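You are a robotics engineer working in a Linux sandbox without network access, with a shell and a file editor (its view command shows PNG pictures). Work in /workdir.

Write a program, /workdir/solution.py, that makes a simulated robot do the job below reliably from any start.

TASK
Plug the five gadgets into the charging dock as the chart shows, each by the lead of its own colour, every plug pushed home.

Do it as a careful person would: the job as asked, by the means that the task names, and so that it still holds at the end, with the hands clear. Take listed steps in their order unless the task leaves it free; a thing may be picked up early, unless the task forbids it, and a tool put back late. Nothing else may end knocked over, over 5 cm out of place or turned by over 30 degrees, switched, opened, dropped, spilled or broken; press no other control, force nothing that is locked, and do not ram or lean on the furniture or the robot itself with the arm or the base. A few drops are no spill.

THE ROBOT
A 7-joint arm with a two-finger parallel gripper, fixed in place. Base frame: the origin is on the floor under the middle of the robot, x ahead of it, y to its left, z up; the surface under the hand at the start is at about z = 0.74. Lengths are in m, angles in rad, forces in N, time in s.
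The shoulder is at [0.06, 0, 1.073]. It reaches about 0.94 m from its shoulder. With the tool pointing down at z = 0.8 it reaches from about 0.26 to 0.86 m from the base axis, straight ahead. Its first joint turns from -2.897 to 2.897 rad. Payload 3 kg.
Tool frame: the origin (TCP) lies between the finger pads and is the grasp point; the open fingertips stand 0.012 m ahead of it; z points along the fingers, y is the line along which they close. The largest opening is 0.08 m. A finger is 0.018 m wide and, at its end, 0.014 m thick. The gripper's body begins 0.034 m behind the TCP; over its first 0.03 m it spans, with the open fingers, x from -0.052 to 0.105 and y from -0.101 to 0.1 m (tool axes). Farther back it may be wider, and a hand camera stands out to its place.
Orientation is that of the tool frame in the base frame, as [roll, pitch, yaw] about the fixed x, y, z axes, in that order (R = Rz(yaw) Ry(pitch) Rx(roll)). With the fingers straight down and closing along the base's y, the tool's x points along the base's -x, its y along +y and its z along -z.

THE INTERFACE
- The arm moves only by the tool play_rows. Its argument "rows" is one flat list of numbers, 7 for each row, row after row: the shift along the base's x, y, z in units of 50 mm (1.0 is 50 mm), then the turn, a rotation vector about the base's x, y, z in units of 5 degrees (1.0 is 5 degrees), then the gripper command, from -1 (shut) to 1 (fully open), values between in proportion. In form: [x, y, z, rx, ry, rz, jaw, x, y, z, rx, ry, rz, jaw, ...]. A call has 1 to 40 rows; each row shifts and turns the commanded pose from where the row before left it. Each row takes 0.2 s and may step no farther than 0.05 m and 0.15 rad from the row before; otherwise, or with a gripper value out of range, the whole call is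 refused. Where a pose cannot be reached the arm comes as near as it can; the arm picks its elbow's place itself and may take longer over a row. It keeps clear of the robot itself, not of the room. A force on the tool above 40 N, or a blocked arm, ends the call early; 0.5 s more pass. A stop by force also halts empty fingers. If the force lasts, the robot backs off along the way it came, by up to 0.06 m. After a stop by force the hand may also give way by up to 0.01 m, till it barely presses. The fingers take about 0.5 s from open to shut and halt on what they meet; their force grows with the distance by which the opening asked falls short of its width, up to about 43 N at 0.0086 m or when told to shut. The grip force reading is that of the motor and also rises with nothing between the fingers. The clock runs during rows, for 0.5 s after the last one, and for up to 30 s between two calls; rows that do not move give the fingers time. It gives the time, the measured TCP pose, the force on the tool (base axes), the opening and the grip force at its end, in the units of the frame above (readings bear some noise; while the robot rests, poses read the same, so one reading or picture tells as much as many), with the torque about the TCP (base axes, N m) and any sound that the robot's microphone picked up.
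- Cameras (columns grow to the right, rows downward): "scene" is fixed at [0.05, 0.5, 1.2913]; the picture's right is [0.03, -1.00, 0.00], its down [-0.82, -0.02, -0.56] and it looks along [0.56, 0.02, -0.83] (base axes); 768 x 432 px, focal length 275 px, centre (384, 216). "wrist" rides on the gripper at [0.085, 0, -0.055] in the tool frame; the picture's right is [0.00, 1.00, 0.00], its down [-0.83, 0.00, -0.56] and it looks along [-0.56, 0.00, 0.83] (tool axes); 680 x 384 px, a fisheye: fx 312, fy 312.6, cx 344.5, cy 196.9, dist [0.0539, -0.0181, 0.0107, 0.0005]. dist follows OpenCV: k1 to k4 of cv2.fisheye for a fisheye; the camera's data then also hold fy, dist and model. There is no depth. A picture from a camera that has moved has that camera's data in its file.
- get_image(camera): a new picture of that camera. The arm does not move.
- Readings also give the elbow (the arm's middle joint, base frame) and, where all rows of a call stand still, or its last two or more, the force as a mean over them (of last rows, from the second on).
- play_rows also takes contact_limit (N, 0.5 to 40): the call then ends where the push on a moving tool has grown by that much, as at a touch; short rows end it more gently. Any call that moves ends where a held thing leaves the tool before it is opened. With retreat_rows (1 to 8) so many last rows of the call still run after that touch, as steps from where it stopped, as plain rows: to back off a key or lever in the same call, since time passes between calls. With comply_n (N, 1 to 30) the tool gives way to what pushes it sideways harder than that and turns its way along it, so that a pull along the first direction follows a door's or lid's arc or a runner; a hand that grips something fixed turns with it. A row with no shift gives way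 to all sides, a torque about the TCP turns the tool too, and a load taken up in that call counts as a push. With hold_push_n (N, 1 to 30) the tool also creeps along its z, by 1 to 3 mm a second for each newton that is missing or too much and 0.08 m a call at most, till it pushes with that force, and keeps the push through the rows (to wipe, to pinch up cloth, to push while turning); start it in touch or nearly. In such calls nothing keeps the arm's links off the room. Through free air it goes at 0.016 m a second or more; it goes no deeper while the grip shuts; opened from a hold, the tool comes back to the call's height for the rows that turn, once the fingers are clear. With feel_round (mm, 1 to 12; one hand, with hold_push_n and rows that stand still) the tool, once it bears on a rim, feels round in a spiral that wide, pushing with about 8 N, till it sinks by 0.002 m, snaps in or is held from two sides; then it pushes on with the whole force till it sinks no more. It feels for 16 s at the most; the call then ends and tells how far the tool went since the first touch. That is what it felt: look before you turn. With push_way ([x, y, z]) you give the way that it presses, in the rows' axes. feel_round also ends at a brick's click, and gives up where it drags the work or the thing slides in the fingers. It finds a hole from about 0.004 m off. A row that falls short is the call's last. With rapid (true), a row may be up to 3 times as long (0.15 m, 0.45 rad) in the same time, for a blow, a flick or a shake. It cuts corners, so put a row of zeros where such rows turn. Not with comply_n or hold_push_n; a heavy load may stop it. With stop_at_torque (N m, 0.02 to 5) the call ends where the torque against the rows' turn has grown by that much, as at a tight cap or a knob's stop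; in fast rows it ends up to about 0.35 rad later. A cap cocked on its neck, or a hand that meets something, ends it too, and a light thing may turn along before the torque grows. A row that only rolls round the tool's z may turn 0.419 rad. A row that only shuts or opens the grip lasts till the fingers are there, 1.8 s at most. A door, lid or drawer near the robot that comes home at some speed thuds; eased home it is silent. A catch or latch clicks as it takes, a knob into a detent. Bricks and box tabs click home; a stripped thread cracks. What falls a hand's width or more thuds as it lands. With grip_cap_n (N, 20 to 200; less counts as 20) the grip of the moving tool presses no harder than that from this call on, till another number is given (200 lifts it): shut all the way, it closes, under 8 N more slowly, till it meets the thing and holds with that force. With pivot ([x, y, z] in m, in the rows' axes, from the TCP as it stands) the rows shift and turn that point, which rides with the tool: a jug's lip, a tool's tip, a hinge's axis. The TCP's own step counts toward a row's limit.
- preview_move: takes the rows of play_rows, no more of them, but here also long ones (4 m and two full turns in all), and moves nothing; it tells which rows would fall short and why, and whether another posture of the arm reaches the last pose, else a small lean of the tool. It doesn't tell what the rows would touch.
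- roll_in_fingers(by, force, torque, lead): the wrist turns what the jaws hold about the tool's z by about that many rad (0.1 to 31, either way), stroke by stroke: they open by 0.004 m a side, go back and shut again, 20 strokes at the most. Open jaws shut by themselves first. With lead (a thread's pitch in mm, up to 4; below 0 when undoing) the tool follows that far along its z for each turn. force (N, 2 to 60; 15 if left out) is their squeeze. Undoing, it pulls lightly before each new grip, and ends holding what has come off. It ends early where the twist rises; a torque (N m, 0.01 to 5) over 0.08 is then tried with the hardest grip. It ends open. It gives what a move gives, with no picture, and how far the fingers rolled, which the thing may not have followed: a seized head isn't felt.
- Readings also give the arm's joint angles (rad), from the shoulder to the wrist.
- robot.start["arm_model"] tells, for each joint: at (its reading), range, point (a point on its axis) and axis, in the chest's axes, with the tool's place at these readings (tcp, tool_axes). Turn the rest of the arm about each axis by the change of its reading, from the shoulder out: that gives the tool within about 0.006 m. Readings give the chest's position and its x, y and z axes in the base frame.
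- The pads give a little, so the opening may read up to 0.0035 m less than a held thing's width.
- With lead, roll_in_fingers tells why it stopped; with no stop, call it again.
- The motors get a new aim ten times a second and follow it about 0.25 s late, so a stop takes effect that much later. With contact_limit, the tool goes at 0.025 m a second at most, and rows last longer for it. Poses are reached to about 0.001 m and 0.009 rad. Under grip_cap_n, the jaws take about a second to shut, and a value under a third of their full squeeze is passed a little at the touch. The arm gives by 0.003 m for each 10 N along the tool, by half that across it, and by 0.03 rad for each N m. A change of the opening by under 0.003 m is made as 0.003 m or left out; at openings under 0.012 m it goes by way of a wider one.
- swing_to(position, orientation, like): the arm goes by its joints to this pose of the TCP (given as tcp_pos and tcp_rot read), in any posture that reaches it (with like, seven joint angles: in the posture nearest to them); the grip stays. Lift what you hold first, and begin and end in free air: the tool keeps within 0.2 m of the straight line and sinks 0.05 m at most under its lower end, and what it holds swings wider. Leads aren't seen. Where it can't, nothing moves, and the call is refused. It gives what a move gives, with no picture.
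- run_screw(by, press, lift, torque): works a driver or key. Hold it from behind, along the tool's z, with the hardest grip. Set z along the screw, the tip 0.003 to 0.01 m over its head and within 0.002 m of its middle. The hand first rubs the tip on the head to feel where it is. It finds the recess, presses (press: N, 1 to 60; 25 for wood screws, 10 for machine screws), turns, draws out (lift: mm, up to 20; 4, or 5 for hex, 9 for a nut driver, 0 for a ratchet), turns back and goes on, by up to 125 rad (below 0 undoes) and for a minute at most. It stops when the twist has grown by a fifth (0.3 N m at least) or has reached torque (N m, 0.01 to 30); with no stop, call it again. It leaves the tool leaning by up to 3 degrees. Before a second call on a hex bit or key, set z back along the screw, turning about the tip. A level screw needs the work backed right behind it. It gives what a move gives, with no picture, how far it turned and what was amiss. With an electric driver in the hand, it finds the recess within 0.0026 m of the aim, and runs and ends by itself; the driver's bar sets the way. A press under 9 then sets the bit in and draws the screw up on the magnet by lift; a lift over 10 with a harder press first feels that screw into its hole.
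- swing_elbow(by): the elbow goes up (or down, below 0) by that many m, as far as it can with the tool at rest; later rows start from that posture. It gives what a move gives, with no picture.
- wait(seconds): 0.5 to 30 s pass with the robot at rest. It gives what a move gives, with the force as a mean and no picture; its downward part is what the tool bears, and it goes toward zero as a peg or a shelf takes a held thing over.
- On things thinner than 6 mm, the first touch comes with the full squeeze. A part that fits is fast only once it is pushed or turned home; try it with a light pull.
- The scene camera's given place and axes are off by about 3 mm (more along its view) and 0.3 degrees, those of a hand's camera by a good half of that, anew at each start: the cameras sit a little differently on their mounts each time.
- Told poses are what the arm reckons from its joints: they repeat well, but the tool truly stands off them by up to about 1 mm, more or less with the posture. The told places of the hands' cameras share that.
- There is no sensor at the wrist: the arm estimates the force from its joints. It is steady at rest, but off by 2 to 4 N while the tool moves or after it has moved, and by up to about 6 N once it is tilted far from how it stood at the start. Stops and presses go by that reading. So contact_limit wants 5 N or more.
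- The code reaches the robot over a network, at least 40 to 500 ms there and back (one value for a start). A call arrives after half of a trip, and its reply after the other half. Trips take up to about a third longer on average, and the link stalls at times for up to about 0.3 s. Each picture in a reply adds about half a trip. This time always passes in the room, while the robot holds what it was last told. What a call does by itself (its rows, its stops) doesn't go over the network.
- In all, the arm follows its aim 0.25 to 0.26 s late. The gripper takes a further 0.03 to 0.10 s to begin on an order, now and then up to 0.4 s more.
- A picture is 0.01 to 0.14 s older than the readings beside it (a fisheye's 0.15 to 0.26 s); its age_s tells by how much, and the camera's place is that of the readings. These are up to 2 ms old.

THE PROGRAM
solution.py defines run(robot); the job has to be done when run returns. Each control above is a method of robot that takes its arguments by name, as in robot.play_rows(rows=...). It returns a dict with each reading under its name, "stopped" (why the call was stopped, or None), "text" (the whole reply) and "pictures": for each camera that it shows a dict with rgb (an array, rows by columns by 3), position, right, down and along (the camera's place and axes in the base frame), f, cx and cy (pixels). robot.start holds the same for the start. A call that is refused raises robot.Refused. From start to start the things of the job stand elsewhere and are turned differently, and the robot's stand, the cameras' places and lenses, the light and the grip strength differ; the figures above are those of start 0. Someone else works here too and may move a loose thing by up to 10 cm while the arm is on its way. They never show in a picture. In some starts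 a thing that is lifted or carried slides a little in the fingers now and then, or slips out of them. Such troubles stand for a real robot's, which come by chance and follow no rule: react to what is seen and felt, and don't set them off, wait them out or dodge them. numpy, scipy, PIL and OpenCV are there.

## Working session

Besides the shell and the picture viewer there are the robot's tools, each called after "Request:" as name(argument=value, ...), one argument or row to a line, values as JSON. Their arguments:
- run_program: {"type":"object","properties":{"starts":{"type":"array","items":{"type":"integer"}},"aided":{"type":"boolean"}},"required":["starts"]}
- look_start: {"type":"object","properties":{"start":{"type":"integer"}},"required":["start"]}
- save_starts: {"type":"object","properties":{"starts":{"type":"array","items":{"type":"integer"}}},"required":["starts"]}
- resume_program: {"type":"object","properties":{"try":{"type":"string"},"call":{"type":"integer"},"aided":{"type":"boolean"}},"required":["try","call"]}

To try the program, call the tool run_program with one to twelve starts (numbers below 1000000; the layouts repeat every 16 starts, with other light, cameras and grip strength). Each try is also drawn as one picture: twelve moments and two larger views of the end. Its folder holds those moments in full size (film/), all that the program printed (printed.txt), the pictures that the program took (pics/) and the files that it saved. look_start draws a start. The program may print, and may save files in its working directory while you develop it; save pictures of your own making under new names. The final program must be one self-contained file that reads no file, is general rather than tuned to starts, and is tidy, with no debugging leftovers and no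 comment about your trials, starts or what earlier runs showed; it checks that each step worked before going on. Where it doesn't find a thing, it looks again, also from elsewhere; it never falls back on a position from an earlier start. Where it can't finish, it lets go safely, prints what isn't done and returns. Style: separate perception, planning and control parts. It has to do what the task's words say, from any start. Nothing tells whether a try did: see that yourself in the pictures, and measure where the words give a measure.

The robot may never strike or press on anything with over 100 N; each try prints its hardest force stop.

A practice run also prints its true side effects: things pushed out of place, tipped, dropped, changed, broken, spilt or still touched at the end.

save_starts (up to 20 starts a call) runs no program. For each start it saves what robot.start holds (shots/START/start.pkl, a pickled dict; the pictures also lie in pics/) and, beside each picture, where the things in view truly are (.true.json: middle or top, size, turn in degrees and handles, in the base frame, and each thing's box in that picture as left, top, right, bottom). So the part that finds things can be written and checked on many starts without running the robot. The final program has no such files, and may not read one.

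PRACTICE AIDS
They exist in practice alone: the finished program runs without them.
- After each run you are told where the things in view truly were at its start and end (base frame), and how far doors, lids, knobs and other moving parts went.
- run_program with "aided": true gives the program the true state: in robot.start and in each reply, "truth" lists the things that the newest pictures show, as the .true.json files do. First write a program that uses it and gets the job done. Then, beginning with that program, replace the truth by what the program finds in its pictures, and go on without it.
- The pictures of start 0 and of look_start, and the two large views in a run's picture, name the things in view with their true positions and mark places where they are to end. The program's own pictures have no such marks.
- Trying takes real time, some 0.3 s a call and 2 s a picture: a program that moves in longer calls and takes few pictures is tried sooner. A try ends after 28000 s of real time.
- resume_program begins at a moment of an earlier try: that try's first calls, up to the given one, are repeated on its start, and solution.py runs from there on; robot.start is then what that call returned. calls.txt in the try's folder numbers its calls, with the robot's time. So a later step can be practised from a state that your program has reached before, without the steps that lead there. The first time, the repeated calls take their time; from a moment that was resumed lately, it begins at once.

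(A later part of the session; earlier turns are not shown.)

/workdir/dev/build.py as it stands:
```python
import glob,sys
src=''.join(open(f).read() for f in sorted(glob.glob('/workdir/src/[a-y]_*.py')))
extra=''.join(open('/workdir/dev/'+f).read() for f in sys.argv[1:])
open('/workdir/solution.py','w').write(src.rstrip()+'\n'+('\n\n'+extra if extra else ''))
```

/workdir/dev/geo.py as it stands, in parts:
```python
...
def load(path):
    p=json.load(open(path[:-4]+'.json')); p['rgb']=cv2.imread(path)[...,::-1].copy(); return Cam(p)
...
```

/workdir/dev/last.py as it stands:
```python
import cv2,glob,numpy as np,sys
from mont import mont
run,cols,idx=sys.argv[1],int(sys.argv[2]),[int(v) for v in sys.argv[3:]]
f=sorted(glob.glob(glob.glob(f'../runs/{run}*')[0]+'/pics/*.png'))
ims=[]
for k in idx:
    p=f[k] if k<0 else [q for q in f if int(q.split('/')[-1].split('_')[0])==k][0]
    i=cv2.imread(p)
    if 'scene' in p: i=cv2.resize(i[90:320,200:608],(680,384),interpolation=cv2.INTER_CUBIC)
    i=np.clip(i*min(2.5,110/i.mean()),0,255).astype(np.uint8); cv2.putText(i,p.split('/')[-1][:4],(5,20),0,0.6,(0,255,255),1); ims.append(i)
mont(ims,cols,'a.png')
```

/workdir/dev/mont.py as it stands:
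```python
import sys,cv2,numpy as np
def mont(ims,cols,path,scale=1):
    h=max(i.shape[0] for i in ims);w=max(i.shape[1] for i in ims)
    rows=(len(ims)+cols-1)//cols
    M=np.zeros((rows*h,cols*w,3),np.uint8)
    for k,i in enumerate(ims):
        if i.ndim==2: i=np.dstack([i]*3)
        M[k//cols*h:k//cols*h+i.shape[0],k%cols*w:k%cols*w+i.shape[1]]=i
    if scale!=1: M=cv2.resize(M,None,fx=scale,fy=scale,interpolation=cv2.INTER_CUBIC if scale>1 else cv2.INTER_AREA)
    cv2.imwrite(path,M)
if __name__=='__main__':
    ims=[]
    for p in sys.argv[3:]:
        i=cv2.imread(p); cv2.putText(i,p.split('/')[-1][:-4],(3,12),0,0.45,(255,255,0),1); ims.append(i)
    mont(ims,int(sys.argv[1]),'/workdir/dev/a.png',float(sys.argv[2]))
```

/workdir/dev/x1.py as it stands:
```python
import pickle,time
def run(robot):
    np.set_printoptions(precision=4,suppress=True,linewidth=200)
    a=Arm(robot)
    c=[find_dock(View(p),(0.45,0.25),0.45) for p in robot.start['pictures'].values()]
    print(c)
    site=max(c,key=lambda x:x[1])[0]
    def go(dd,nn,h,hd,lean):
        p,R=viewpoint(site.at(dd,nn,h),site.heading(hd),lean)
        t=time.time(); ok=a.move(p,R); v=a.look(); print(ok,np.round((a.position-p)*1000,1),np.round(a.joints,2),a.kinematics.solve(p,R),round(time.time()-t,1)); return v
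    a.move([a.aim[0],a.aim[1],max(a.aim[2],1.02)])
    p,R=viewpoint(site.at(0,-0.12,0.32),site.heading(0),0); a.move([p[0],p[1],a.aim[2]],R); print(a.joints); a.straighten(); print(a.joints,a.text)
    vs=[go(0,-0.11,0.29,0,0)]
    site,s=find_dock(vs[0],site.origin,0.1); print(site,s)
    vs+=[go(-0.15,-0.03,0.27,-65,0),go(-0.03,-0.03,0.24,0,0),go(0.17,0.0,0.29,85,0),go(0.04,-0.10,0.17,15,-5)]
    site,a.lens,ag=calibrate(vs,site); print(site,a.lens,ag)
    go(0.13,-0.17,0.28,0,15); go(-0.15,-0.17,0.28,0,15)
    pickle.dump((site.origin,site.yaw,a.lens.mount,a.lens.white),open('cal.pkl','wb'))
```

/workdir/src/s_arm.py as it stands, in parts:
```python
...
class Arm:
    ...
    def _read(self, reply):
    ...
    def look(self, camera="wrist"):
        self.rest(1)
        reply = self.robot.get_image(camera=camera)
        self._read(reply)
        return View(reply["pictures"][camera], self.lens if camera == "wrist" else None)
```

```bash
cd /workdir; python3 - <<'E'
import re
s=open('src/s_arm.py').read()
s=s.replace("""        reply = self.robot.get_image(camera=camera)
        self._read(reply)
""","""        reply = self.robot.get_image(camera=camera)
""")
open('src/s_arm.py','w').write(s)
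E
cd dev; python3 build.py x1.py; ls ../shots/0 ../shots/0/pics; python3 -c "
import json
t=json.load(open('../shots/0/pics/000_scene.true.json'))
print(json.dumps(t)[:3500])"
```

```text
../shots/0:
pics
start.pkl

../shots/0/pics:
000_scene.json
000_scene.png
000_scene.true.json
000_wrist.json
000_wrist.png
000_wrist.true.json
{"time_s": 0.0, "things": [{"name": "red lead", "centre": [0.278, 0.75, 0.742], "corners": [[0.223, 0.809, 0.742], [0.307, 0.658, 0.744], [0.344, 0.678, 0.745], [0.252, 0.828, 0.742]], "top_z": 0.745, "box": [228, 243, 316, 296]}, {"name": "wide red plug", "centre": [0.317, 0.641, 0.744], "size": [0.009, 0.016, 0.046], "yaw": 37.0, "tilt": 90, "foot_top_z": [0.74, 0.749], "box": [315, 247, 336, 260]}, {"name": "small red plug", "centre": [0.354, 0.662, 0.745], "size": [0.01, 0.01, 0.042], "yaw": -69.0, "tilt": 90, "foot_top_z": [0.74, 0.75], "box": [309, 235, 327, 244]}, {"name": "green lead", "centre": [0.581, 0.187, 0.742], "corners": [[0.509, 0.25, 0.744], [0.614, 0.112, 0.742], [0.641, 0.131, 0.742], [0.542, 0.276, 0.744]], "top_z": 0.745, "box": [477, 155, 532, 190]}, {"name": "wide green plug", "centre": [0.497, 0.266, 0.744], "size": [0.009, 0.016, 0.046], "yaw": -110.0, "tilt": 90, "foot_top_z": [0.74, 0.749], "box": [475, 189, 490, 200]}, {"name": "small green plug", "centre": [0.532, 0.29, 0.744], "size": [0.008, 0.012, 0.039], "yaw": 124.0, "tilt": 90, "foot_top_z": [0.74, 0.748], "box": [465, 180, 477, 188]}, {"name": "blue lead", "centre": [0.259, 0.536, 0.743], "corners": [[0.196, 0.571, 0.744], [0.304, 0.452, 0.744], [0.336, 0.479, 0.744], [0.233, 0.603, 0.745]], "top_z": 0.746, "box": [336, 249, 411, 313]}, {"name": "wide blue plug", "centre": [0.318, 0.437, 0.744], "size": [0.009, 0.016, 0.046], "yaw": 20.0, "tilt": 90, "foot_top_z":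 [0.74, 0.749], "box": [411, 248, 427, 264]}, {"name": "small blue plug", "centre": [0.348, 0.467, 0.744], "size": [0.008, 0.012, 0.039], "yaw": -56.0, "tilt": 90, "foot_top_z": [0.74, 0.748], "box": [397, 238, 412, 250]}, {"name": "pink lead", "centre": [0.187, 0.64, 0.742], "corners": [[0.136, 0.7, 0.742], [0.118, 0.673, 0.742], [0.25, 0.568, 0.744], [0.277, 0.601, 0.744]], "top_z": 0.745, "box": [277, 273, 355, 357]}, {"name": "wide pink plug", "centre": [0.267, 0.556, 0.744], "size": [0.009, 0.016, 0.046], "yaw": -26.0, "tilt": 90, "foot_top_z": [0.74, 0.749], "box": [354, 267, 371, 286]}, {"name": "small pink plug", "centre": [0.291, 0.591, 0.744], "size": [0.008, 0.012, 0.039], "yaw": -36.0, "tilt": 90, "foot_top_z": [0.74, 0.748], "box": [339, 259, 354, 273]}, {"name": "yellow lead", "centre": [0.561, 0.315, 0.742], "corners": [[0.488, 0.376, 0.744], [0.467, 0.34, 0.744], [0.622, 0.264, 0.742], [0.637, 0.294, 0.742]], "top_z": 0.745, "box": [440, 155, 477, 203]}, {"name": "wide yellow plug", "centre": [0.45, 0.351, 0.744], "size": [0.009, 0.016, 0.046], "yaw": 142.0, "tilt": 90, "foot_top_z": [0.74, 0.749], "box": [445, 202, 457, 216]}, {"name": "small yellow plug", "centre": [0.474, 0.385, 0.744], "size": [0.008, 0.012, 0.039], "yaw": 143.0, "tilt": 90, "foot_top_z": [0.74, 0.748], "box": [431, 195, 441, 206]}, {"name": "music player", "centre": [0.529, 0.557, 0.798], "size": [0.056, 0.018, 0.1], "yaw": -45.0, "tilt": 0, "foot_top_z": [0.748, 0.848], "box": [356, 146, 378, 182]}]}
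```

Request:
run_program(
  starts=[0,4,5,13],
)

```text
start 0: the program ran to its end; ended at 36 s after 23 calls; force stops 0; side effects: none; picture: runs/021_start0/film.png
truly, at the start (base frame, m): red lead middle [0.278, 0.75, 0.742]; wide red plug middle [0.317, 0.641, 0.744], turned 37.0 degrees; small red plug middle [0.354, 0.662, 0.745], turned -69.0 degrees; green lead middle [0.581, 0.187, 0.742]; wide green plug middle [0.497, 0.266, 0.744], turned -110.0 degrees; small green plug middle [0.532, 0.29, 0.744], turned 124.0 degrees; blue lead middle [0.259, 0.536, 0.743]; wide blue plug middle [0.318, 0.437, 0.744], turned 20.0 degrees; small blue plug middle [0.348, 0.467, 0.744], turned -56.0 degrees; pink lead middle [0.187, 0.64, 0.742]; wide pink plug middle [0.267, 0.556, 0.744], turned -26.0 degrees; small pink plug middle [0.291, 0.591, 0.744], turned -36.0 degrees; yellow lead middle [0.561, 0.315, 0.742]; wide yellow plug middle [0.45, 0.351, 0.744], turned 142.0 degrees; small yellow plug middle [0.474, 0.385, 0.744], turned 143.0 degrees; music player middle [0.529, 0.557, 0.798], turned -45.0 degrees
truly, at the end (base frame, m): red lead middle [0.278, 0.75, 0.742]; wide red plug middle [0.317, 0.641, 0.744], turned 37.0 degrees; small red plug middle [0.354, 0.662, 0.745], turned -69.0 degrees; green lead middle [0.581, 0.187, 0.742]; wide green plug middle [0.497, 0.266, 0.744], turned -110.0 degrees; small green plug middle [0.532, 0.29, 0.744], turned 124.0 degrees; blue lead middle [0.259, 0.536, 0.743]; wide blue plug middle [0.318, 0.437, 0.744], turned 20.0 degrees; small blue plug middle [0.348, 0.467, 0.744], turned -56.0 degrees; pink lead middle [0.187, 0.64, 0.742]; wide pink plug middle [0.267, 0.556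, 0.744], turned -26.0 degrees; small pink plug middle [0.291, 0.591, 0.744], turned -36.0 degrees; yellow lead middle [0.561, 0.315, 0.742]; wide yellow plug middle [0.45, 0.351, 0.744], turned 142.0 degrees; small yellow plug middle [0.474, 0.385, 0.744], turned 143.0 degrees; pocket radio middle [0.419, 0.667, 0.8], turned -45.0 degrees
[(Site(origin=array([0.476 , 0.498 , 0.7736]), yaw=np.float64(-0.767944870877505)), 0.7399207353591919), (Site(origin=array([0.47  , 0.5   , 0.7736]), yaw=np.float64(-0.7766715171374766)), 0.7782019376754761)]
[ 0.822  0.236  0.072  1.883 -0.023  1.025  0.108]
[ 0.822  0.236  0.072  1.883 -0.023  1.025  0.108] time: 10.4
tcp_pos: [0.4457, 0.4753, 1.0245]
tcp_rot: [-3.138, -0.002, -2.346]
wrist_force: [-0.4, -0.1, 0.0]
ft_torque: [0.19, 0.14, -0.05]
gripper_width: 0.0799
grasp_force: 0.1
joint angles: [0.822, 0.236, 0.072, 1.883, -0.023, 1.025, 0.108]
elbow: [0.1601, 0.117, 1.3607]
joints allow a turn about the tool's z of: [1.92, -3.84]
chest position: [0.0, -0.0, 1.0732]
chest axes: [[1.0, 0.0, 0.0], [0.0, 1.0, 0.0], [0.0, 0.0, 1.0]]
True [-0.2 -0.4 -0.3] [ 0.82  0.32  0.07  1.9  -0.03  0.92  0.12] [ 0.8877  0.319  -0.      1.8982 -0.0002  0.9245  0.0936] 1.8
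Site(origin=array([0.474 , 0.5   , 0.7736]), yaw=np.float64(-0.7941248096574199)) 0.8065915107727051
True [ 0.  -0.4  0.4] [ 1.02  0.47 -0.04  1.72  0.03  0.96  1.32] [ 0.9876  0.4732 -0.      1.7148 -0.0002  0.9537  1.3454] 2.7
True [ 0.2 -0.8  0.6] [ 0.83  0.64  0.1   1.52 -0.07  0.99  0.17] [ 0.9136  0.6387 -0.      1.5241 -0.0002  0.979   0.1369] 2.5
True [-0.4 -0.1  0.8] [ 0.45  0.43  0.34  1.76 -0.17  0.98 -1.41] [ 0.7479  0.41   -0.      1.7593 -0.0002  0.9724 -1.5123] 2.7
True [-0.  -0.1  0.7] [ 0.71  0.51  0.14  1.96 -0.09  0.59 -0.13] [ 0.8441  0.5037  0.0093  1.9652  0.0209  0.5872 -0.2034] 2.5
Site(origin=array([0.4724, 0.5013, 0.7717]), yaw=np.float64(-0.7862350488851784)) Lens(mount=array([ 0.0001, -0.001 , -0.0002,  0.001 , -0.0014, -0.0017]), white=array([183.5, 191.5, 202. ])) 25
True [-0.6 -0.4  1.3] [ 0.61  0.29  0.07  1.98 -0.05  1.13 -0.08] [ 0.6804  0.2932 -0.0094  1.9837 -0.0297  1.1252 -0.0972] 2.4
True [-0.1 -0.9  1. ] [0.93 0.39 0.22 1.85 0.01 1.16 0.36] [1.1094 0.3853 0.0261 1.8463 0.086  1.158  0.3058] 2.3

start 4: the program ran to its end; ended at 38 s after 23 calls; force stops 0; side effects: none; picture: runs/021_start4/film.png
truly, at the start (base frame, m): red lead middle [0.171, 0.742, 0.742]; wide red plug middle [0.228, 0.641, 0.744], turned 46.0 degrees; small red plug middle [0.26, 0.668, 0.745], turned -59.0 degrees; green lead middle [0.426, 0.286, 0.742]; wide green plug middle [0.317, 0.326, 0.744], turned -45.0 degrees; small green plug middle [0.339, 0.362, 0.744], turned 152.0 degrees; blue lead middle [0.009, 0.631, 0.743]; wide blue plug middle [0.087, 0.544, 0.744], turned -56.0 degrees; small blue plug middle [0.111, 0.579, 0.744], turned 143.0 degrees; pink lead middle [0.13, 0.564, 0.742]; wide pink plug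 middle [0.22, 0.491, 0.744], turned -25.0 degrees; small pink plug middle [0.239, 0.528, 0.744], turned -28.0 degrees; yellow lead middle [0.505, 0.304, 0.742]; wide yellow plug middle [0.405, 0.362, 0.744], turned 152.0 degrees; small yellow plug middle [0.434, 0.393, 0.744], turned 130.0 degrees; pocket radio middle [0.313, 0.703, 0.8], turned -45.0 degrees
truly, at the end (base frame, m): red lead middle [0.171, 0.742, 0.742]; wide red plug middle [0.228, 0.641, 0.744], turned 46.0 degrees; small red plug middle [0.26, 0.668, 0.745], turned -59.0 degrees; green lead middle [0.426, 0.286, 0.742]; wide green plug middle [0.317, 0.326, 0.744], turned -45.0 degrees; small green plug middle [0.339, 0.362, 0.744], turned 152.0 degrees; blue lead middle [0.009, 0.631, 0.743]; wide blue plug middle [0.087, 0.544, 0.744], turned -56.0 degrees; small blue plug middle [0.111, 0.579, 0.744], turned 143.0 degrees; pink lead middle [0.13, 0.564, 0.742]; wide pink plug middle [0.22, 0.491, 0.744], turned -25.0 degrees; small pink plug middle [0.239, 0.528, 0.744], turned -28.0 degrees; yellow lead middle [0.505, 0.304, 0.742]; wide yellow plug middle [0.405, 0.362, 0.744], turned 152.0 degrees; small yellow plug middle [0.434, 0.393, 0.744], turned 130.0 degrees; pocket radio middle [0.313, 0.703, 0.8], turned -45.0 degrees
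[(Site(origin=array([0.36  , 0.538 , 0.7736]), yaw=np.float64(-0.8028514559173916)), 0.7205262780189514), (Site(origin=array([0.366 , 0.534 , 0.7736]), yaw=np.float64(-0.7766715171374766)), 0.699190616607666)]
[ 0.897  0.157  0.188  2.007 -0.035  0.981  0.333]
[ 0.897  0.157  0.188  2.007 -0.035  0.981  0.333] time: 11.0
tcp_pos: [0.335, 0.5138, 1.0195]
tcp_rot: [-3.141, -0.002, -2.372]
wrist_force: [2.2, 0.6, 0.9]
ft_torque: [0.08, 0.15, -0.06]
gripper_width: 0.0799
grasp_force: 0.0
joint angles: [0.897, 0.157, 0.188, 2.007, -0.035, 0.981, 0.333]
elbow: [0.1289, 0.111, 1.372]
joints allow a turn about the tool's z of: [1.745, -4.014]
chest position: [-0.0002, -0.0001, 1.073]
chest axes: [[1.0, 0.0, 0.0], [0.0, 1.0, 0.0001], [0.0, -0.0001, 1.0]]
True [-0.6 -0.   0.5] [ 0.9   0.24  0.19  2.02 -0.06  0.89  0.35] [ 1.0743  0.237   0.      2.0179 -0.      0.8866  0.3064] 1.9
Site(origin=array([0.366 , 0.536 , 0.7736]), yaw=np.float64(-0.7766715171374766)) 0.80027836561203
True [-0.7  0.3  0.4] [ 1.13  0.41  0.04  1.82 -0.02  0.91  1.51] [ 1.1593  0.4117  0.      1.8115 -0.0001  0.9185  1.4997] 2.8
True [-1.2  0.   0.6] [ 0.91  0.56  0.2   1.67 -0.13  0.93  0.36] [ 1.0741  0.548   0.      1.6756 -0.0001  0.9179  0.28  ] 2.5
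True [-0.6  0.   0.7] [ 0.51  0.3   0.44  1.95 -0.16  0.91 -1.26] [ 0.9129  0.2822  0.      1.9522 -0.      0.9073 -1.3647] 2.8
True [-1.  -0.7  1.5] [ 0.8   0.43  0.23  2.1  -0.17  0.53  0.09] [ 1.029   0.4238  0.0015  2.1027  0.0032  0.528  -0.0283] 2.6
Site(origin=array([0.367 , 0.5362, 0.7728]), yaw=np.float64(-0.7829830563784088)) Lens(mount=array([ 0.0005,  0.0004,  0.0008,  0.    , -0.0008,  0.0019]), white=array([162.5, 167.5, 171. ])) 25
True [-1.3 -0.4  1.5] [ 0.66  0.15  0.19  2.19 -0.02  1.06  0.08] [0.8401 0.1523 0.0049 2.1822 0.016  1.0685 0.0477] 2.3
True [-0.6  0.5  1.3] [1.01 0.39 0.33 1.87 0.01 1.13 0.54] [1.2756 0.3721 0.0397 1.8665 0.1278 1.1337 0.4587] 2.5

start 5: the program ran to its end; ended at 35 s after 23 calls; force stops 0; side effects: none; picture: runs/021_start5/film.png
truly, at the start (base frame, m): red lead middle [0.242, 0.582, 0.742]; wide red plug middle [0.335, 0.513, 0.744], turned -9.0 degrees; small red plug middle [0.354, 0.55, 0.745], turned -30.0 degrees; green lead middle [0.501, 0.417, 0.745]; wide green plug middle [0.387, 0.432, 0.744], turned 157.0 degrees; small green plug middle [0.402, 0.472, 0.744], turned 180.0 degrees; blue lead middle [0.103, 0.664, 0.742]; wide blue plug middle [0.205, 0.608, 0.745], turned 161.0 degrees; small blue plug middle [0.217, 0.648, 0.744], turned 24.0 degrees; pink lead middle [0.228, 0.7, 0.742]; wide pink plug middle [0.292, 0.604, 0.744], turned -13.0 degrees; small pink plug middle [0.321, 0.634, 0.744], turned -45.0 degrees; yellow lead middle [0.63, 0.323, 0.742]; wide yellow plug middle [0.528, 0.378, 0.744], turned 30.0 degrees; small yellow plug middle [0.555, 0.41, 0.744], turned 138.0 degrees; pocket torch middle [0.639, 0.517, 0.804], turned -45.0 degrees
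truly, at the end (base frame, m): red lead middle [0.242, 0.582, 0.742]; wide red plug middle [0.335, 0.513, 0.744], turned -9.0 degrees; small red plug middle [0.354, 0.55, 0.745], turned -30.0 degrees; green lead middle [0.501, 0.417, 0.745]; wide green plug middle [0.387, 0.432, 0.744], turned 157.0 degrees; small green plug middle [0.402, 0.472, 0.744], turned 180.0 degrees; blue lead middle [0.103, 0.664, 0.742]; wide blue plug middle [0.205, 0.608, 0.745], turned 161.0 degrees; small blue plug middle [0.217, 0.648, 0.744], turned 24.0 degrees; pink lead middle [0.228, 0.7, 0.742]; wide pink plug middle [0.292, 0.604, 0.744], turned -13.0 degrees; small pink plug middle [0.321, 0.634, 0.744], turned -45.0 degrees; yellow lead middle [0.63, 0.323, 0.742]; wide yellow plug middle [0.528, 0.378, 0.744], turned 30.0 degrees; small yellow plug middle [0.555, 0.41, 0.744], turned 138.0 degrees; pocket radio middle [0.419, 0.738, 0.8], turned -45.0 degrees
[(Site(origin=array([0.476 , 0.568 , 0.7736]), yaw=np.float64(-0.7941248096574199)), 0.8363036513328552), (Site(origin=array([0.47  , 0.57  , 0.7736]), yaw=np.float64(-0.7766715171374766)), 0.7212594747543335)]
[ 0.757  0.394  0.227  1.566 -0.096  1.197  0.229]
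[ 0.757  0.394  0.227  1.566 -0.096  1.197  0.229] time: 10.6
tcp_pos: [0.4513, 0.5434, 1.0609]
tcp_rot: [-3.138, -0.004, -2.367]
wrist_force: [-1.6, -0.9, -3.1]
ft_torque: [0.16, -0.51, -0.25]
gripper_width: 0.0801
grasp_force: 0.1
joint angles: [0.757, 0.394, 0.227, 1.566, -0.096, 1.197, 0.229]
elbow: [0.189, 0.148, 1.334]
joints allow a turn about the tool's z of: [1.92, -4.014]
chest position: [0.0001, -0.0002, 1.0729]
chest axes: [[1.0, 0.0, 0.0], [0.0, 1.0, 0.0001], [0.0, -0.0001, 1.0]]
True [-0.5  0.1  0.3] [ 0.76  0.5   0.22  1.63 -0.12  1.03  0.24] [0.9449 0.4885 0.0001 1.635  0.     1.0181 0.168 ] 1.7
Site(origin=array([0.472 , 0.57  , 0.7736]), yaw=np.float64(-0.7766715171374766)) 0.7855033278465271
True [-0.1  0.1  0.2] [ 1.    0.66  0.05  1.41 -0.04  1.07  1.4 ] [ 1.0438  0.6588  0.0001  1.4086 -0.      1.0743  1.384 ] 2.8
True [-0.4 -0.2  0.5] [ 0.83  0.86  0.22  1.15 -0.19  1.15  0.27] [ 0.9733  0.8489  0.0001  1.1594 -0.      1.1334  0.179 ] 2.3
True [-0.3 -0.7  1. ] [ 0.44  0.62  0.49  1.51 -0.31  1.09 -1.28] [ 0.8234  0.5657  0.0001  1.51   -0.      1.066  -1.4544] 2.7
True [-0.1 -1.1  0.6] [ 0.72  0.65  0.23  1.73 -0.19  0.69 -0.02] [ 0.9174  0.6368  0.0056  1.7301  0.0133  0.6882 -0.1444] 2.3
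Site(origin=array([0.4727, 0.5723, 0.7728]), yaw=np.float64(-0.7856001298751778)) Lens(mount=array([ 0.0005,  0.0009,  0.0033, -0.0008, -0.0055, -0.0009]), white=array([157. , 156.5, 156.5])) 24
True [-0.2 -0.9  1.6] [ 0.6   0.42  0.18  1.79 -0.08  1.2   0.03] [ 0.7607  0.4215 -0.0018  1.7824 -0.0065  1.1993 -0.0234] 2.2
True [-0.  -1.2  1. ] [ 0.92  0.6   0.32  1.54 -0.08  1.27  0.45] [1.1538 0.5803 0.0265 1.5307 0.0885 1.2745 0.356 ] 2.3

start 13: the program ran to its end; ended at 45 s after 24 calls; force stops 0; side effects: none; picture: runs/021_start13/film.png
truly, at the start (base frame, m): red lead middle [0.224, 0.364, 0.742]; wide red plug middle [0.329, 0.315, 0.744], turned 41.0 degrees; small red plug middle [0.339, 0.356, 0.745], turned -20.0 degrees; green lead middle [0.571, 0.177, 0.742]; wide green plug middle [0.455, 0.173, 0.744], turned 176.0 degrees; small green plug middle [0.463, 0.214, 0.744], turned 173.0 degrees; blue lead middle [0.153, 0.525, 0.742]; wide blue plug middle [0.225, 0.433, 0.744], turned 69.0 degrees; small blue plug middle [0.251, 0.466, 0.744], turned -34.0 degrees; pink lead middle [0.218, 0.489, 0.743]; wide pink plug middle [0.28, 0.389, 0.744], turned -84.0 degrees; small pink plug middle [0.306, 0.421, 0.744], turned -56.0 degrees; yellow lead middle [0.697, 0.168, 0.743]; wide yellow plug middle [0.591, 0.215, 0.745], turned -34.0 degrees; small yellow plug middle [0.615, 0.249, 0.744], turned 154.0 degrees; pocket radio middle [0.419, 0.526, 0.8], turned -45.0 degrees
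truly, at the end (base frame, m): red lead middle [0.224, 0.364, 0.742]; wide red plug middle [0.329, 0.315, 0.744], turned 41.0 degrees; small red plug middle [0.339, 0.356, 0.745], turned -20.0 degrees; green lead middle [0.571, 0.177, 0.742]; wide green plug middle [0.455, 0.173, 0.744], turned 176.0 degrees; small green plug middle [0.463, 0.214, 0.744], turned 173.0 degrees; blue lead middle [0.153, 0.525, 0.742]; wide blue plug middle [0.225, 0.433, 0.744], turned 69.0 degrees; small blue plug middle [0.251, 0.466, 0.744], turned -34.0 degrees; pink lead middle [0.218, 0.489, 0.743]; wide pink plug middle [0.28, 0.389, 0.744], turned -84.0 degrees; small pink plug middle [0.306, 0.421, 0.744], turned -56.0 degrees; yellow lead middle [0.697, 0.168, 0.743]; wide yellow plug middle [0.591, 0.215, 0.745], turned -34.0 degrees; small yellow plug middle [0.615, 0.249, 0.744], turned 154.0 degrees; pocket radio middle [0.419, 0.526, 0.8], turned -45.0 degrees
[(Site(origin=array([0.476 , 0.362 , 0.7736]), yaw=np.float64(-0.7941248096574199)), 0.8054243922233582), (Site(origin=array([0.468 , 0.362 , 0.7736]), yaw=np.float64(-0.7766715171374766)), 0.7132815718650818)]
[ 1.197 -0.115 -0.471  2.135 -0.052  1.115 -0.03 ]
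[ 0.735 -0.11  -0.023  2.145 -0.002  1.101 -0.063] time: 13.7
tcp_pos: [0.4512, 0.3376, 1.0912]
tcp_rot: [3.142, 0.004, -2.365]
wrist_force: [-1.7, -0.7, 0.2]
ft_torque: [0.15, -0.13, 0.04]
gripper_width: 0.08
grasp_force: 0.0
joint angles: [0.735, -0.11, -0.023, 2.145, -0.002, 1.101, -0.063]
elbow: [0.096, 0.03, 1.3959]
chest position: [0.0, 0.0, 1.073]
chest axes: [[1.0, 0.0, 0.0], [0.0, 1.0, 0.0], [0.0, 0.0, 1.0]]
True [-0.6  0.2 -0.1] [ 0.72  0.06 -0.01  2.26 -0.    0.82 -0.06] [ 0.7134  0.06    0.      2.2609 -0.0001  0.8206 -0.0633] 2.3
Site(origin=array([0.472 , 0.36  , 0.7736]), yaw=np.float64(-0.7941248096574199)) 0.7918047308921814
True [-0.4  0.  -0.1] [0.84 0.17 0.01 2.18 0.   0.8  1.2 ] [ 0.8509  0.1642  0.      2.1798 -0.0001  0.7974  1.2086] 3.1
True [-0.5  0.2  0.7] [ 0.67  0.34  0.11  2.01 -0.06  0.8   0.04] [ 0.7735  0.3373  0.      2.0147 -0.0001  0.7894 -0.0032] 2.7
True [-1.1  0.2  1.2] [ 0.34  0.16  0.23  2.12 -0.05  0.86 -1.65] [ 0.568   0.1656  0.      2.1188 -0.0001  0.857  -1.6922] 3.0
True [-1.2 -0.1  1.3] [ 0.55  0.28  0.13  2.34 -0.02  0.44 -0.35] [ 0.6602  0.2824  0.0227  2.337   0.0563  0.441  -0.4068] 2.8
Site(origin=array([0.473 , 0.3608, 0.7726]), yaw=np.float64(-0.7848463496369713)) Lens(mount=array([-0.0008,  0.0001, -0.0003,  0.0025,  0.    ,  0.0015]), white=array([171. , 176.5, 184. ])) 24
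True [-0.6  0.7  1.1] [ 0.45  0.09  0.01  2.26 -0.1   1.04 -0.27] [ 0.4761  0.093  -0.0222  2.266  -0.0962  1.0326 -0.2727] 2.8
True [-1.   0.6  0.7] [0.72 0.06 0.3  2.31 0.05 1.04 0.2 ] [1.0005 0.0535 0.0141 2.3168 0.0677 1.0275 0.1862] 2.6
```

```bash
cd /workdir/dev; ls ../runs/021_start5/pics | head -30; python3 last.py 021_start5 2 -7 -6 -5 -4 -3 -2 -1 
```

```text
000_scene.json
000_scene.png
000_wrist.json
000_wrist.png
006_wrist.json
006_wrist.png
010_wrist.json
010_wrist.png
013_wrist.json
013_wrist.png
017_wrist.json
017_wrist.png
020_wrist.json
020_wrist.png
024_wrist.json
024_wrist.png
027_wrist.json
027_wrist.png
```

View /workdir/dev/a.png

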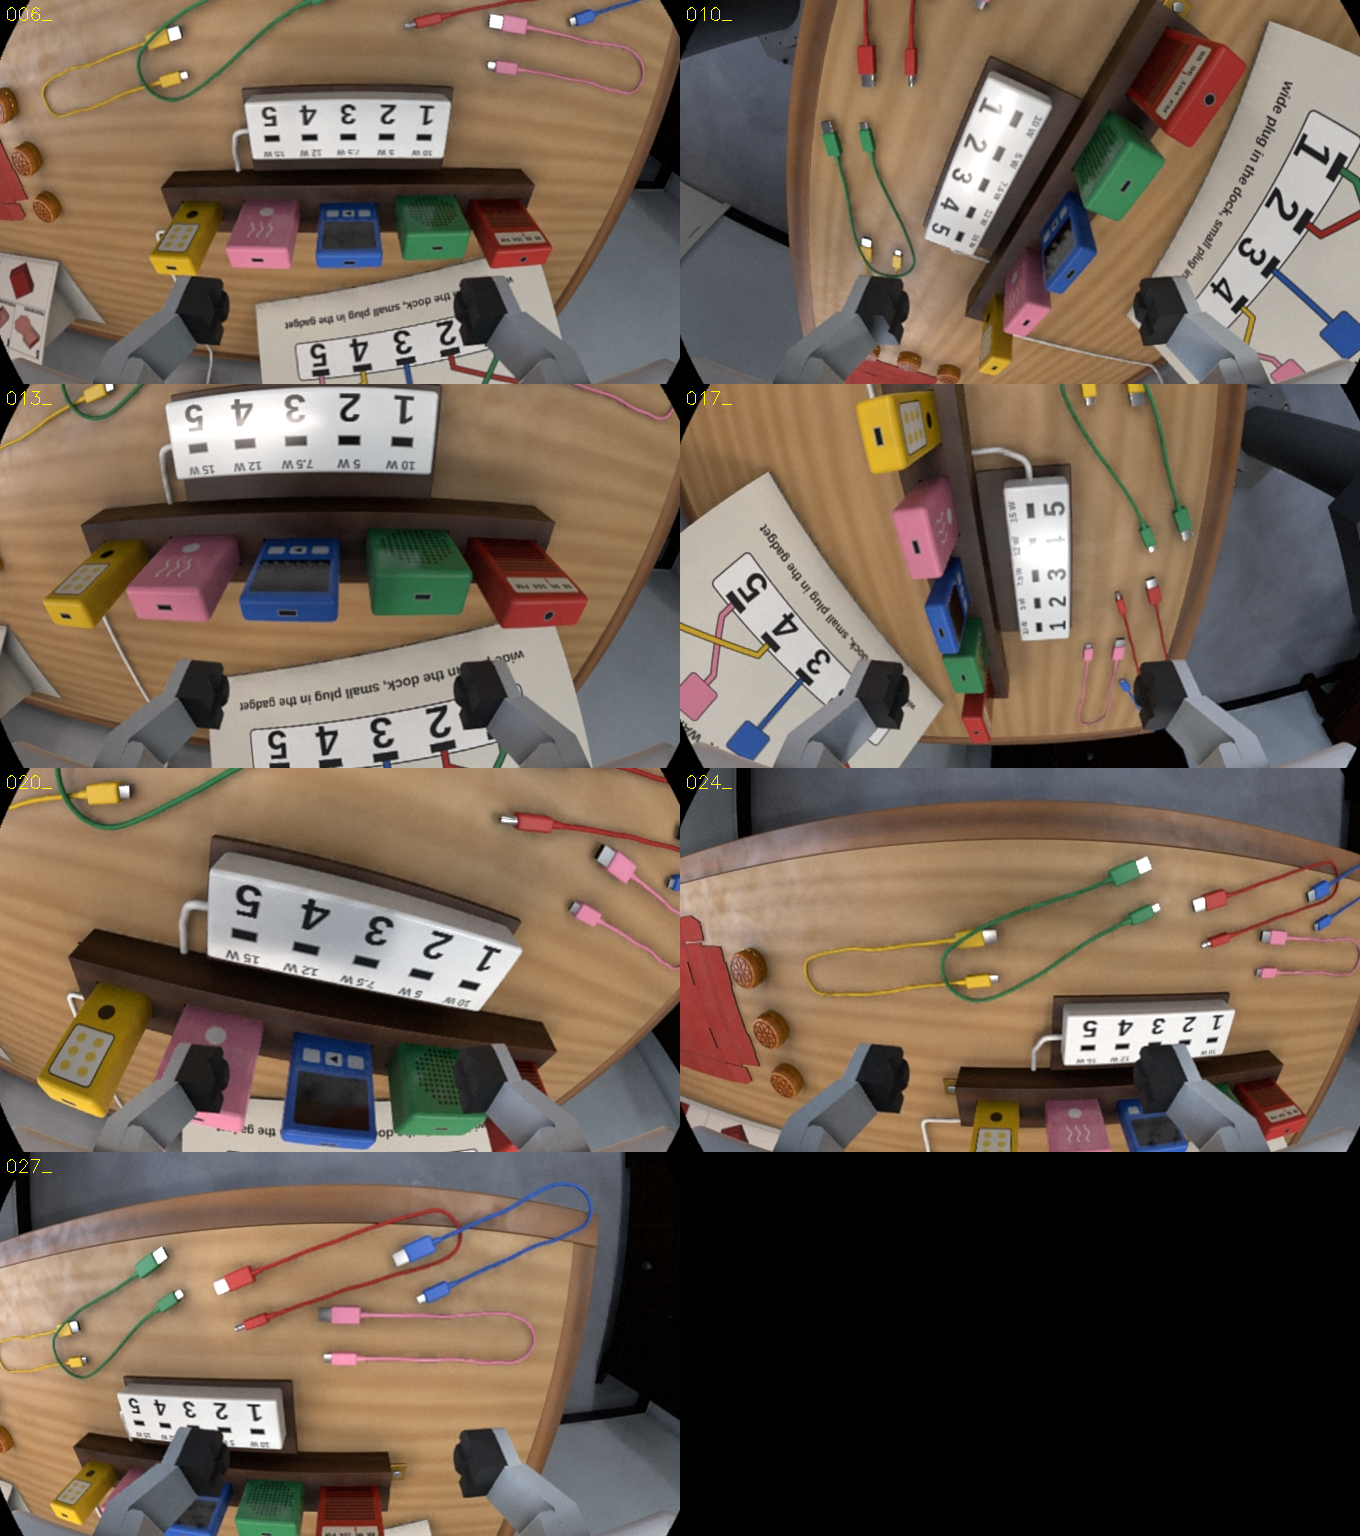

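```bash
cd /workdir/dev; grep -l feel_round *.py; cat e13.py | head -80; echo ------; cat e14.py | head -90; echo -----; cat base.py
```

```text
e3.py
def run(robot):
    a=Arm(robot); a.jaw=-1
    n=unit([1,1,0]); d=unit([1,-1,0]); S=np.array([0.4738,0.502,0.7736])
    def tr(o):
        for t in o['truth']:
            if t['name']=='small blue plug':
                print('   tool frame centre',np.round((np.array(t['centre'])-a.p)@a.R*1000,1),'tilt',t['tilt'],'foot',t['foot_top_z'],'tool tilt',np.round(np.degrees(np.arccos(-a.R[2,2])),1))
            if t['name']=='music player': print('   ',t)
    a.go(a.cp+Z*0.005,frame(d,-38))
    a.go(a.cp-Z*0.02,contact_limit=5,step=0.005); tr(a.pic())
    a.go(a.cp,grip_cap_n=20); a.still(3); print(a.o['grasp_force'],a.o['gripper_width'])
    a.go(a.cp-Z*0.005,step=0.002); tr(a.pic())
    for k in range(4):
        o=a.go(a.cp+d*0.005,step=0.002,quiet=True); print(k,np.round((a.p-a.cp)*1000,1),np.round([np.dot(o['wrist_force'],d),np.dot(o['wrist_force'],n),o['wrist_force'][2]],1),o['gripper_width'],o['grasp_force']); tr(a.pic())
    a.go(a.cp+Z*0.02,grip_cap_n=200); tr(a.pic())
    a.go(a.cp+Z*0.1,frame(d,-15)); tr(a.pic())
    o=a.take(robot.swing_elbow(by=0.3)); print(o['text']); a.sync()
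    G=np.array([0.529,0.557,0.848])
    a.go(G+Z*0.06+d*0.012,frame(d,-15),step=0.03); tr(a.pic('scene','wrist'))
    a.go(a.cp-Z*0.04,contact_limit=5,step=0.005); tr(a.pic('scene','wrist'))
------
def run(robot):
    a=Arm(robot); a.jaw=-1
    n=unit([1,1,0]); d=unit([1,-1,0])
    P=a.p.copy(); print(P,a.o['grasp_force'])
    def tr(o):
        print([(t['name'],t['centre'],t['tilt'],t['foot_top_z']) for t in o['truth'] if t['name'] in('small blue plug','music player')])
    z0=P[2]
    def tap(T,deep):
        a.go([a.cp[0],a.cp[1],z0+0.003],quiet=True)
        for k in range(2):
            e=T-a.p; e[2]=0
            if np.linalg.norm(e)<0.0002: break
            a.go(a.cp+e,quiet=True)
        h=a.p.copy()
        o=a.go([a.cp[0],a.cp[1],z0-deep],step=0.003,quiet=True)
        e=(a.p-P)*1000; h=(h-P)*1000
        return '[%.1f %.1f](%.1f %.1f %.1f F%.0f)'%(h@d,h@n,e@d,e@n,e[2],o['wrist_force'][2]),e[2]
    best=(0,)
    for dd,dn in [(-7,0),(-6,0),(-5.5,0),(-5,0),(-4.5,0),(-4,0),(-3.5,0),(-3,0),(-2.5,0),(-2,0),(-4.5,-1.5),(-4.5,-1),(-4.5,-0.5),(-4.5,0.5),(-4.5,1),(-4.5,1.5),(-4.5,2)]:
        T=P+(dd*d+dn*n)/1000
        s,z=tap(T,0.004); print(dd,dn,s,np.round((a.cp-a.p)*1000,1))
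        if z<best[0]: best=(z,T)
    print(tap(best[1],0.004))
    for z in np.arange(z0-0.005,z0-0.02,-0.001):
        o=a.go([a.cp[0],a.cp[1],z],quiet=True)
        e=(a.p-P)*1000
        print('%.4f'%z,'at',np.round([e@d,e@n,e[2]],1),'F',np.round([np.dot(o['wrist_force'],d),np.dot(o['wrist_force'],n),o['wrist_force'][2]],1),o['stopped'],[l for l in o['text'].split('\n') if 'hear' in l or 'click' in l])
        if o['wrist_force'][2]>28: break
    tr(a.pic())
    a.go([a.cp[0],a.cp[1],a.p[2]]); a.go(a.cp,jaw=0.02/0.04-1); tr(a.pic())
    a.go(a.cp+Z*0.04,step=0.01); tr(a.pic('scene','wrist'))
    a.go(a.cp+Z*0.1,step=0.02); tr(a.pic('scene','wrist'))
    a.go(a.cp-n*0.1,frame(-n,0)); tr(a.pic('scene','wrist'))
-----
import numpy as np, cv2, pickle, time
from scipy.spatial.transform import Rotation as Rot
np.set_printoptions(precision=4,suppress=True,linewidth=200)
Z=np.array([0,0,1.])
def unit(v): v=np.asarray(v,float); return v/np.linalg.norm(v)
def frame(xh,tilt):
    """tool x points horizontally along xh when tilt=0; tilt>0 swings the fingers toward xh"""
    xh=unit([xh[0],xh[1],0]); t=np.radians(tilt)
    z=-Z*np.cos(t)+xh*np.sin(t); x=xh*np.cos(t)+Z*np.sin(t)
    return np.column_stack([x,np.cross(z,x),z])
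class Arm:
    def __init__(s,robot):
        s.r=robot; s.jaw=1; s.take(robot.start); s.sync()
    def sync(s): s.cp=s.p.copy(); s.cR=s.R.copy()
    def take(s,o):
        s.o=o; s.p=np.array(o['tcp_pos']); s.R=Rot.from_euler('xyz',o['tcp_rot']).as_matrix(); return o
    def rows(s,p,R,jaw=None,step=0.045,astep=0.14):
        if jaw is not None: s.jaw=jaw
        d=np.asarray(p)-s.cp; w=Rot.from_matrix(R@s.cR.T).as_rotvec()
        n=int(max(1,np.ceil(np.linalg.norm(d)/step),np.ceil(np.linalg.norm(w)/astep)))
        s.cp=np.array(p,float); s.cR=R.copy()
        return [list(d/n/0.05)+list(np.degrees(w)/n/5)+[s.jaw]]*n
    def play(s,rows,**k):
        for i in range(0,len(rows),40):
            o=s.take(s.r.play_rows(rows=[float(v) for r in rows[i:i+40] for v in r],**k))
        return o
    def still(s,n,**k): return s.play([[0]*6+[s.jaw]]*n,**k)
    def go(s,p,R=None,jaw=None,step=0.045,astep=0.14,quiet=False,**k):
        R=s.cR if R is None else R; p0=s.cp.copy()
        o=s.play(s.rows(p,R,jaw,step,astep),**k)
        if o['stopped']:
            u=unit(s.cp-p0); s.cp=p0+u*((s.p-p0)@u)
        if not quiet: print('go',np.asarray(p),'err mm',np.round((s.p-p)*1000,1),'deg',np.round(np.degrees(Rot.from_matrix(s.R@R.T).as_rotvec()),1),str(o['stopped'])[:30],'F',o['wrist_force'],'w',o['gripper_width'],'q',np.round(o['joint angles'],2),'t',o['time'])
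        return o
    def pic(s,*cams):
        for c in cams or ['wrist']: o=s.r.get_image(camera=c)
        return o
CAM=np.array([0.085,0,-0.055]); ALONG=unit([-0.562,0,0.827])
def view(target,xh,tilt,dist):
    R=frame(xh,tilt); return np.asarray(target)-R@ALONG*dist-R@CAM,R
```

```bash
cd /workdir/dev; cat e3.py | head -40; ls -d ../runs/0{04,05,06}*; grep -n "feel" ../runs/*/calls.txt | cut -c1-300 | head; for r in 004 005; do tail -n 25 ../runs/${r}_start0/printed.txt | cut -c1-260; done
```

```text
def run(robot):
    a=Arm(robot); a.jaw=-1
    n=unit([1,1,0]); d=unit([1,-1,0])
    def pic(*cams):
        for c in cams: robot.get_image(camera=c)
    def step(v,k=1,**kw):
        p=a.p.copy(); R=a.R.copy()
        o=a.play([list(np.asarray(v)/k/0.05)+[0,0,0,a.jaw]]*k,**kw)
        print('step',np.asarray(v)*1000,'moved',(a.p-p)*1000,np.degrees(Rot.from_matrix(a.R@R.T).as_rotvec()),'p',a.p,'F',o['wrist_force'],o['ft_torque'],o['stopped'],o['time'])
        return o
    for i in range(4): step([0.0003,0,0])
    for i in range(4): step([-0.0003,0,0])
    for i in range(3): step([0,0.0005,0])
    for i in range(3): step([0,-0.0005,0])
    step([0,0,0]);step([0,0,0])
    S=np.array([0.4719,0.5002,0.775])
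    T=S-0.0118*n
    step([T[0]-a.p[0],T[1]-a.p[1],0],2); pic('wrist')
    step([0,0,-0.011],3); pic('wrist')
    o=step([0,0,-0.016],8,contact_limit=6); print(o['text']); pic('wrist')
    o=step([0,0,0],5,hold_push_n=20,feel_round=3,push_way=[0,0,-1]); print(o['text']); pic('wrist')
    o=step([0,0,0],8,hold_push_n=28,push_way=[0,0,-1]); print(o['text']); pic('wrist')
../runs/004_start0
../runs/005_start0
../runs/006_start0
wrist_force: [1.4, 1.3, 10.5]
mean force: [-1.96, -1.04, 10.52]
ft_torque: [0.09, -0.01, -0.06]
gripper_width: 0.0149
grasp_force: 42.9
joint angles: [1.431, 0.834, -0.686, 2.162, -0.564, -0.529, 0.937]
elbow: [0.15, 0.267, 1.2381]
joints allow a turn about the tool's z of: [2.793, -4.712]
the tool went since the first touch: [0.0014, -0.0034, -0.0011]
chest position: [0.0, -0.0001, 1.0732]
chest axes: [[1.0, 0.0, 0.0], [0.0, 1.0, 0.0001], [0.0, -0.0001, 1.0]]
step [0 0 0] moved [-0.3 -0.1  0. ] [ 0.2631 -0.1429  0.533 ] p [0.4648 0.4877 0.8073] F [0.0, -0.9, 26.7] [0.06, -0.05, -0.08] None 66.5
time: 66.5
tcp_pos: [0.4648, 0.4877, 0.8073]
tcp_rot: [3.14, 0.712, -2.359]
wrist_force: [0.0, -0.9, 26.7]
mean force: [-0.12, -1.64, 26.01]
ft_torque: [0.06, -0.05, -0.08]
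gripper_width: 0.0149
grasp_force: 42.7
joint angles: [1.428, 0.838, -0.684, 2.162, -0.56, -0.539, 0.929]
elbow: [0.1511, 0.2671, 1.237]
joints allow a turn about the tool's z of: [2.793, -4.712]
chest position: [-0.0003, -0.0004, 1.0732]
chest axes: [[1.0, 0.0, 0.0003], [0.0, 1.0, 0.0004], [-0.0003, -0.0004, 1.0]]
-0.6 0 0.799 at [ -0.4  -0.6 808.4] F [ 0.9 -5.4 20.7] None []
-0.6 1 0.8085 at [ -0.8   0.4 808.7] F [-1.1 -1.9  3. ] None []
-0.6 1 0.807 at [ -0.4   0.6 808.5] F [-1.  -2.3  6.5] None []
-0.6 1 0.805 at [ -0.4   0.6 808.5] F [ 0.3 -6.5 12.6] None []
-0.6 1 0.803 at [  0.1   0.9 808.4] F [ 0.2 -6.  15.3] None []
-0.6 1 0.801 at [  0.2   0.9 808.4] F [-0.4 -5.4 16.7] None []
-0.6 1 0.799 at [  0.2   0.9 808.3] F [-0.3 -5.7 20.6] None []
-0.6 -1 0.8085 at [ -1.   -1.4 808.2] F [-0.4 -1.9  4.2] None []
-0.6 -1 0.807 at [ -0.9  -1.5 808.2] F [-0.1 -3.   8.4] None []
-0.6 -1 0.805 at [ -0.8  -1.6 808.1] F [ 0.1 -3.8 12.3] None []
-0.6 -1 0.803 at [ -0.8  -1.6 808.1] F [ 0.3 -4.8 15.9] None []
-0.6 -1 0.801 at [ -0.8  -1.7 808. ] F [ 0.1 -6.5 20.8] None []
-0.6 -1 0.799 at [ -0.8  -1.4 808. ] F [ 0.8 -6.9 24.2] None []
-0.6 2 0.8085 at [ -0.9   1.6 808.4] F [-0.8 -2.4  3.3] None []
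-0.6 2 0.807 at [ -0.8   1.6 808.3] F [-0.5 -3.2  7.2] None []
-0.6 2 0.805 at [ -0.8   1.6 808.3] F [-0.3 -4.2 11.4] None []
-0.6 2 0.803 at [ -0.8   1.5 808.3] F [ 0.1 -5.1 15.1] None []
-0.6 2 0.801 at [ -0.7   1.4 808.3] F [ 0.5 -6.2 19.2] None []
-0.6 2 0.799 at [ -0.7   1.7 808.2] F [ 0.6 -6.  23.1] None []
-0.6 -2 0.8085 at [ -1.3  -2.3 808.5] F [-0.4 -1.9  2.1] None []
-0.6 -2 0.807 at [ -1.3  -2.4 808.5] F [ 0.  -2.8  6.2] None []
-0.6 -2 0.805 at [ -1.2  -2.5 808.4] F [ 0.4 -4.  10.3] None []
-0.6 -2 0.803 at [ -1.1  -2.5 808.4] F [ 0.6 -4.9 13.9] None []
-0.6 -2 0.801 at [ -1.1  -2.5 808.3] F [ 1.3 -5.8 17.6] None []
-0.6 -2 0.799 at [ -1.1  -2.5 808.3] F [ 1.3 -6.8 21.9] None []
```

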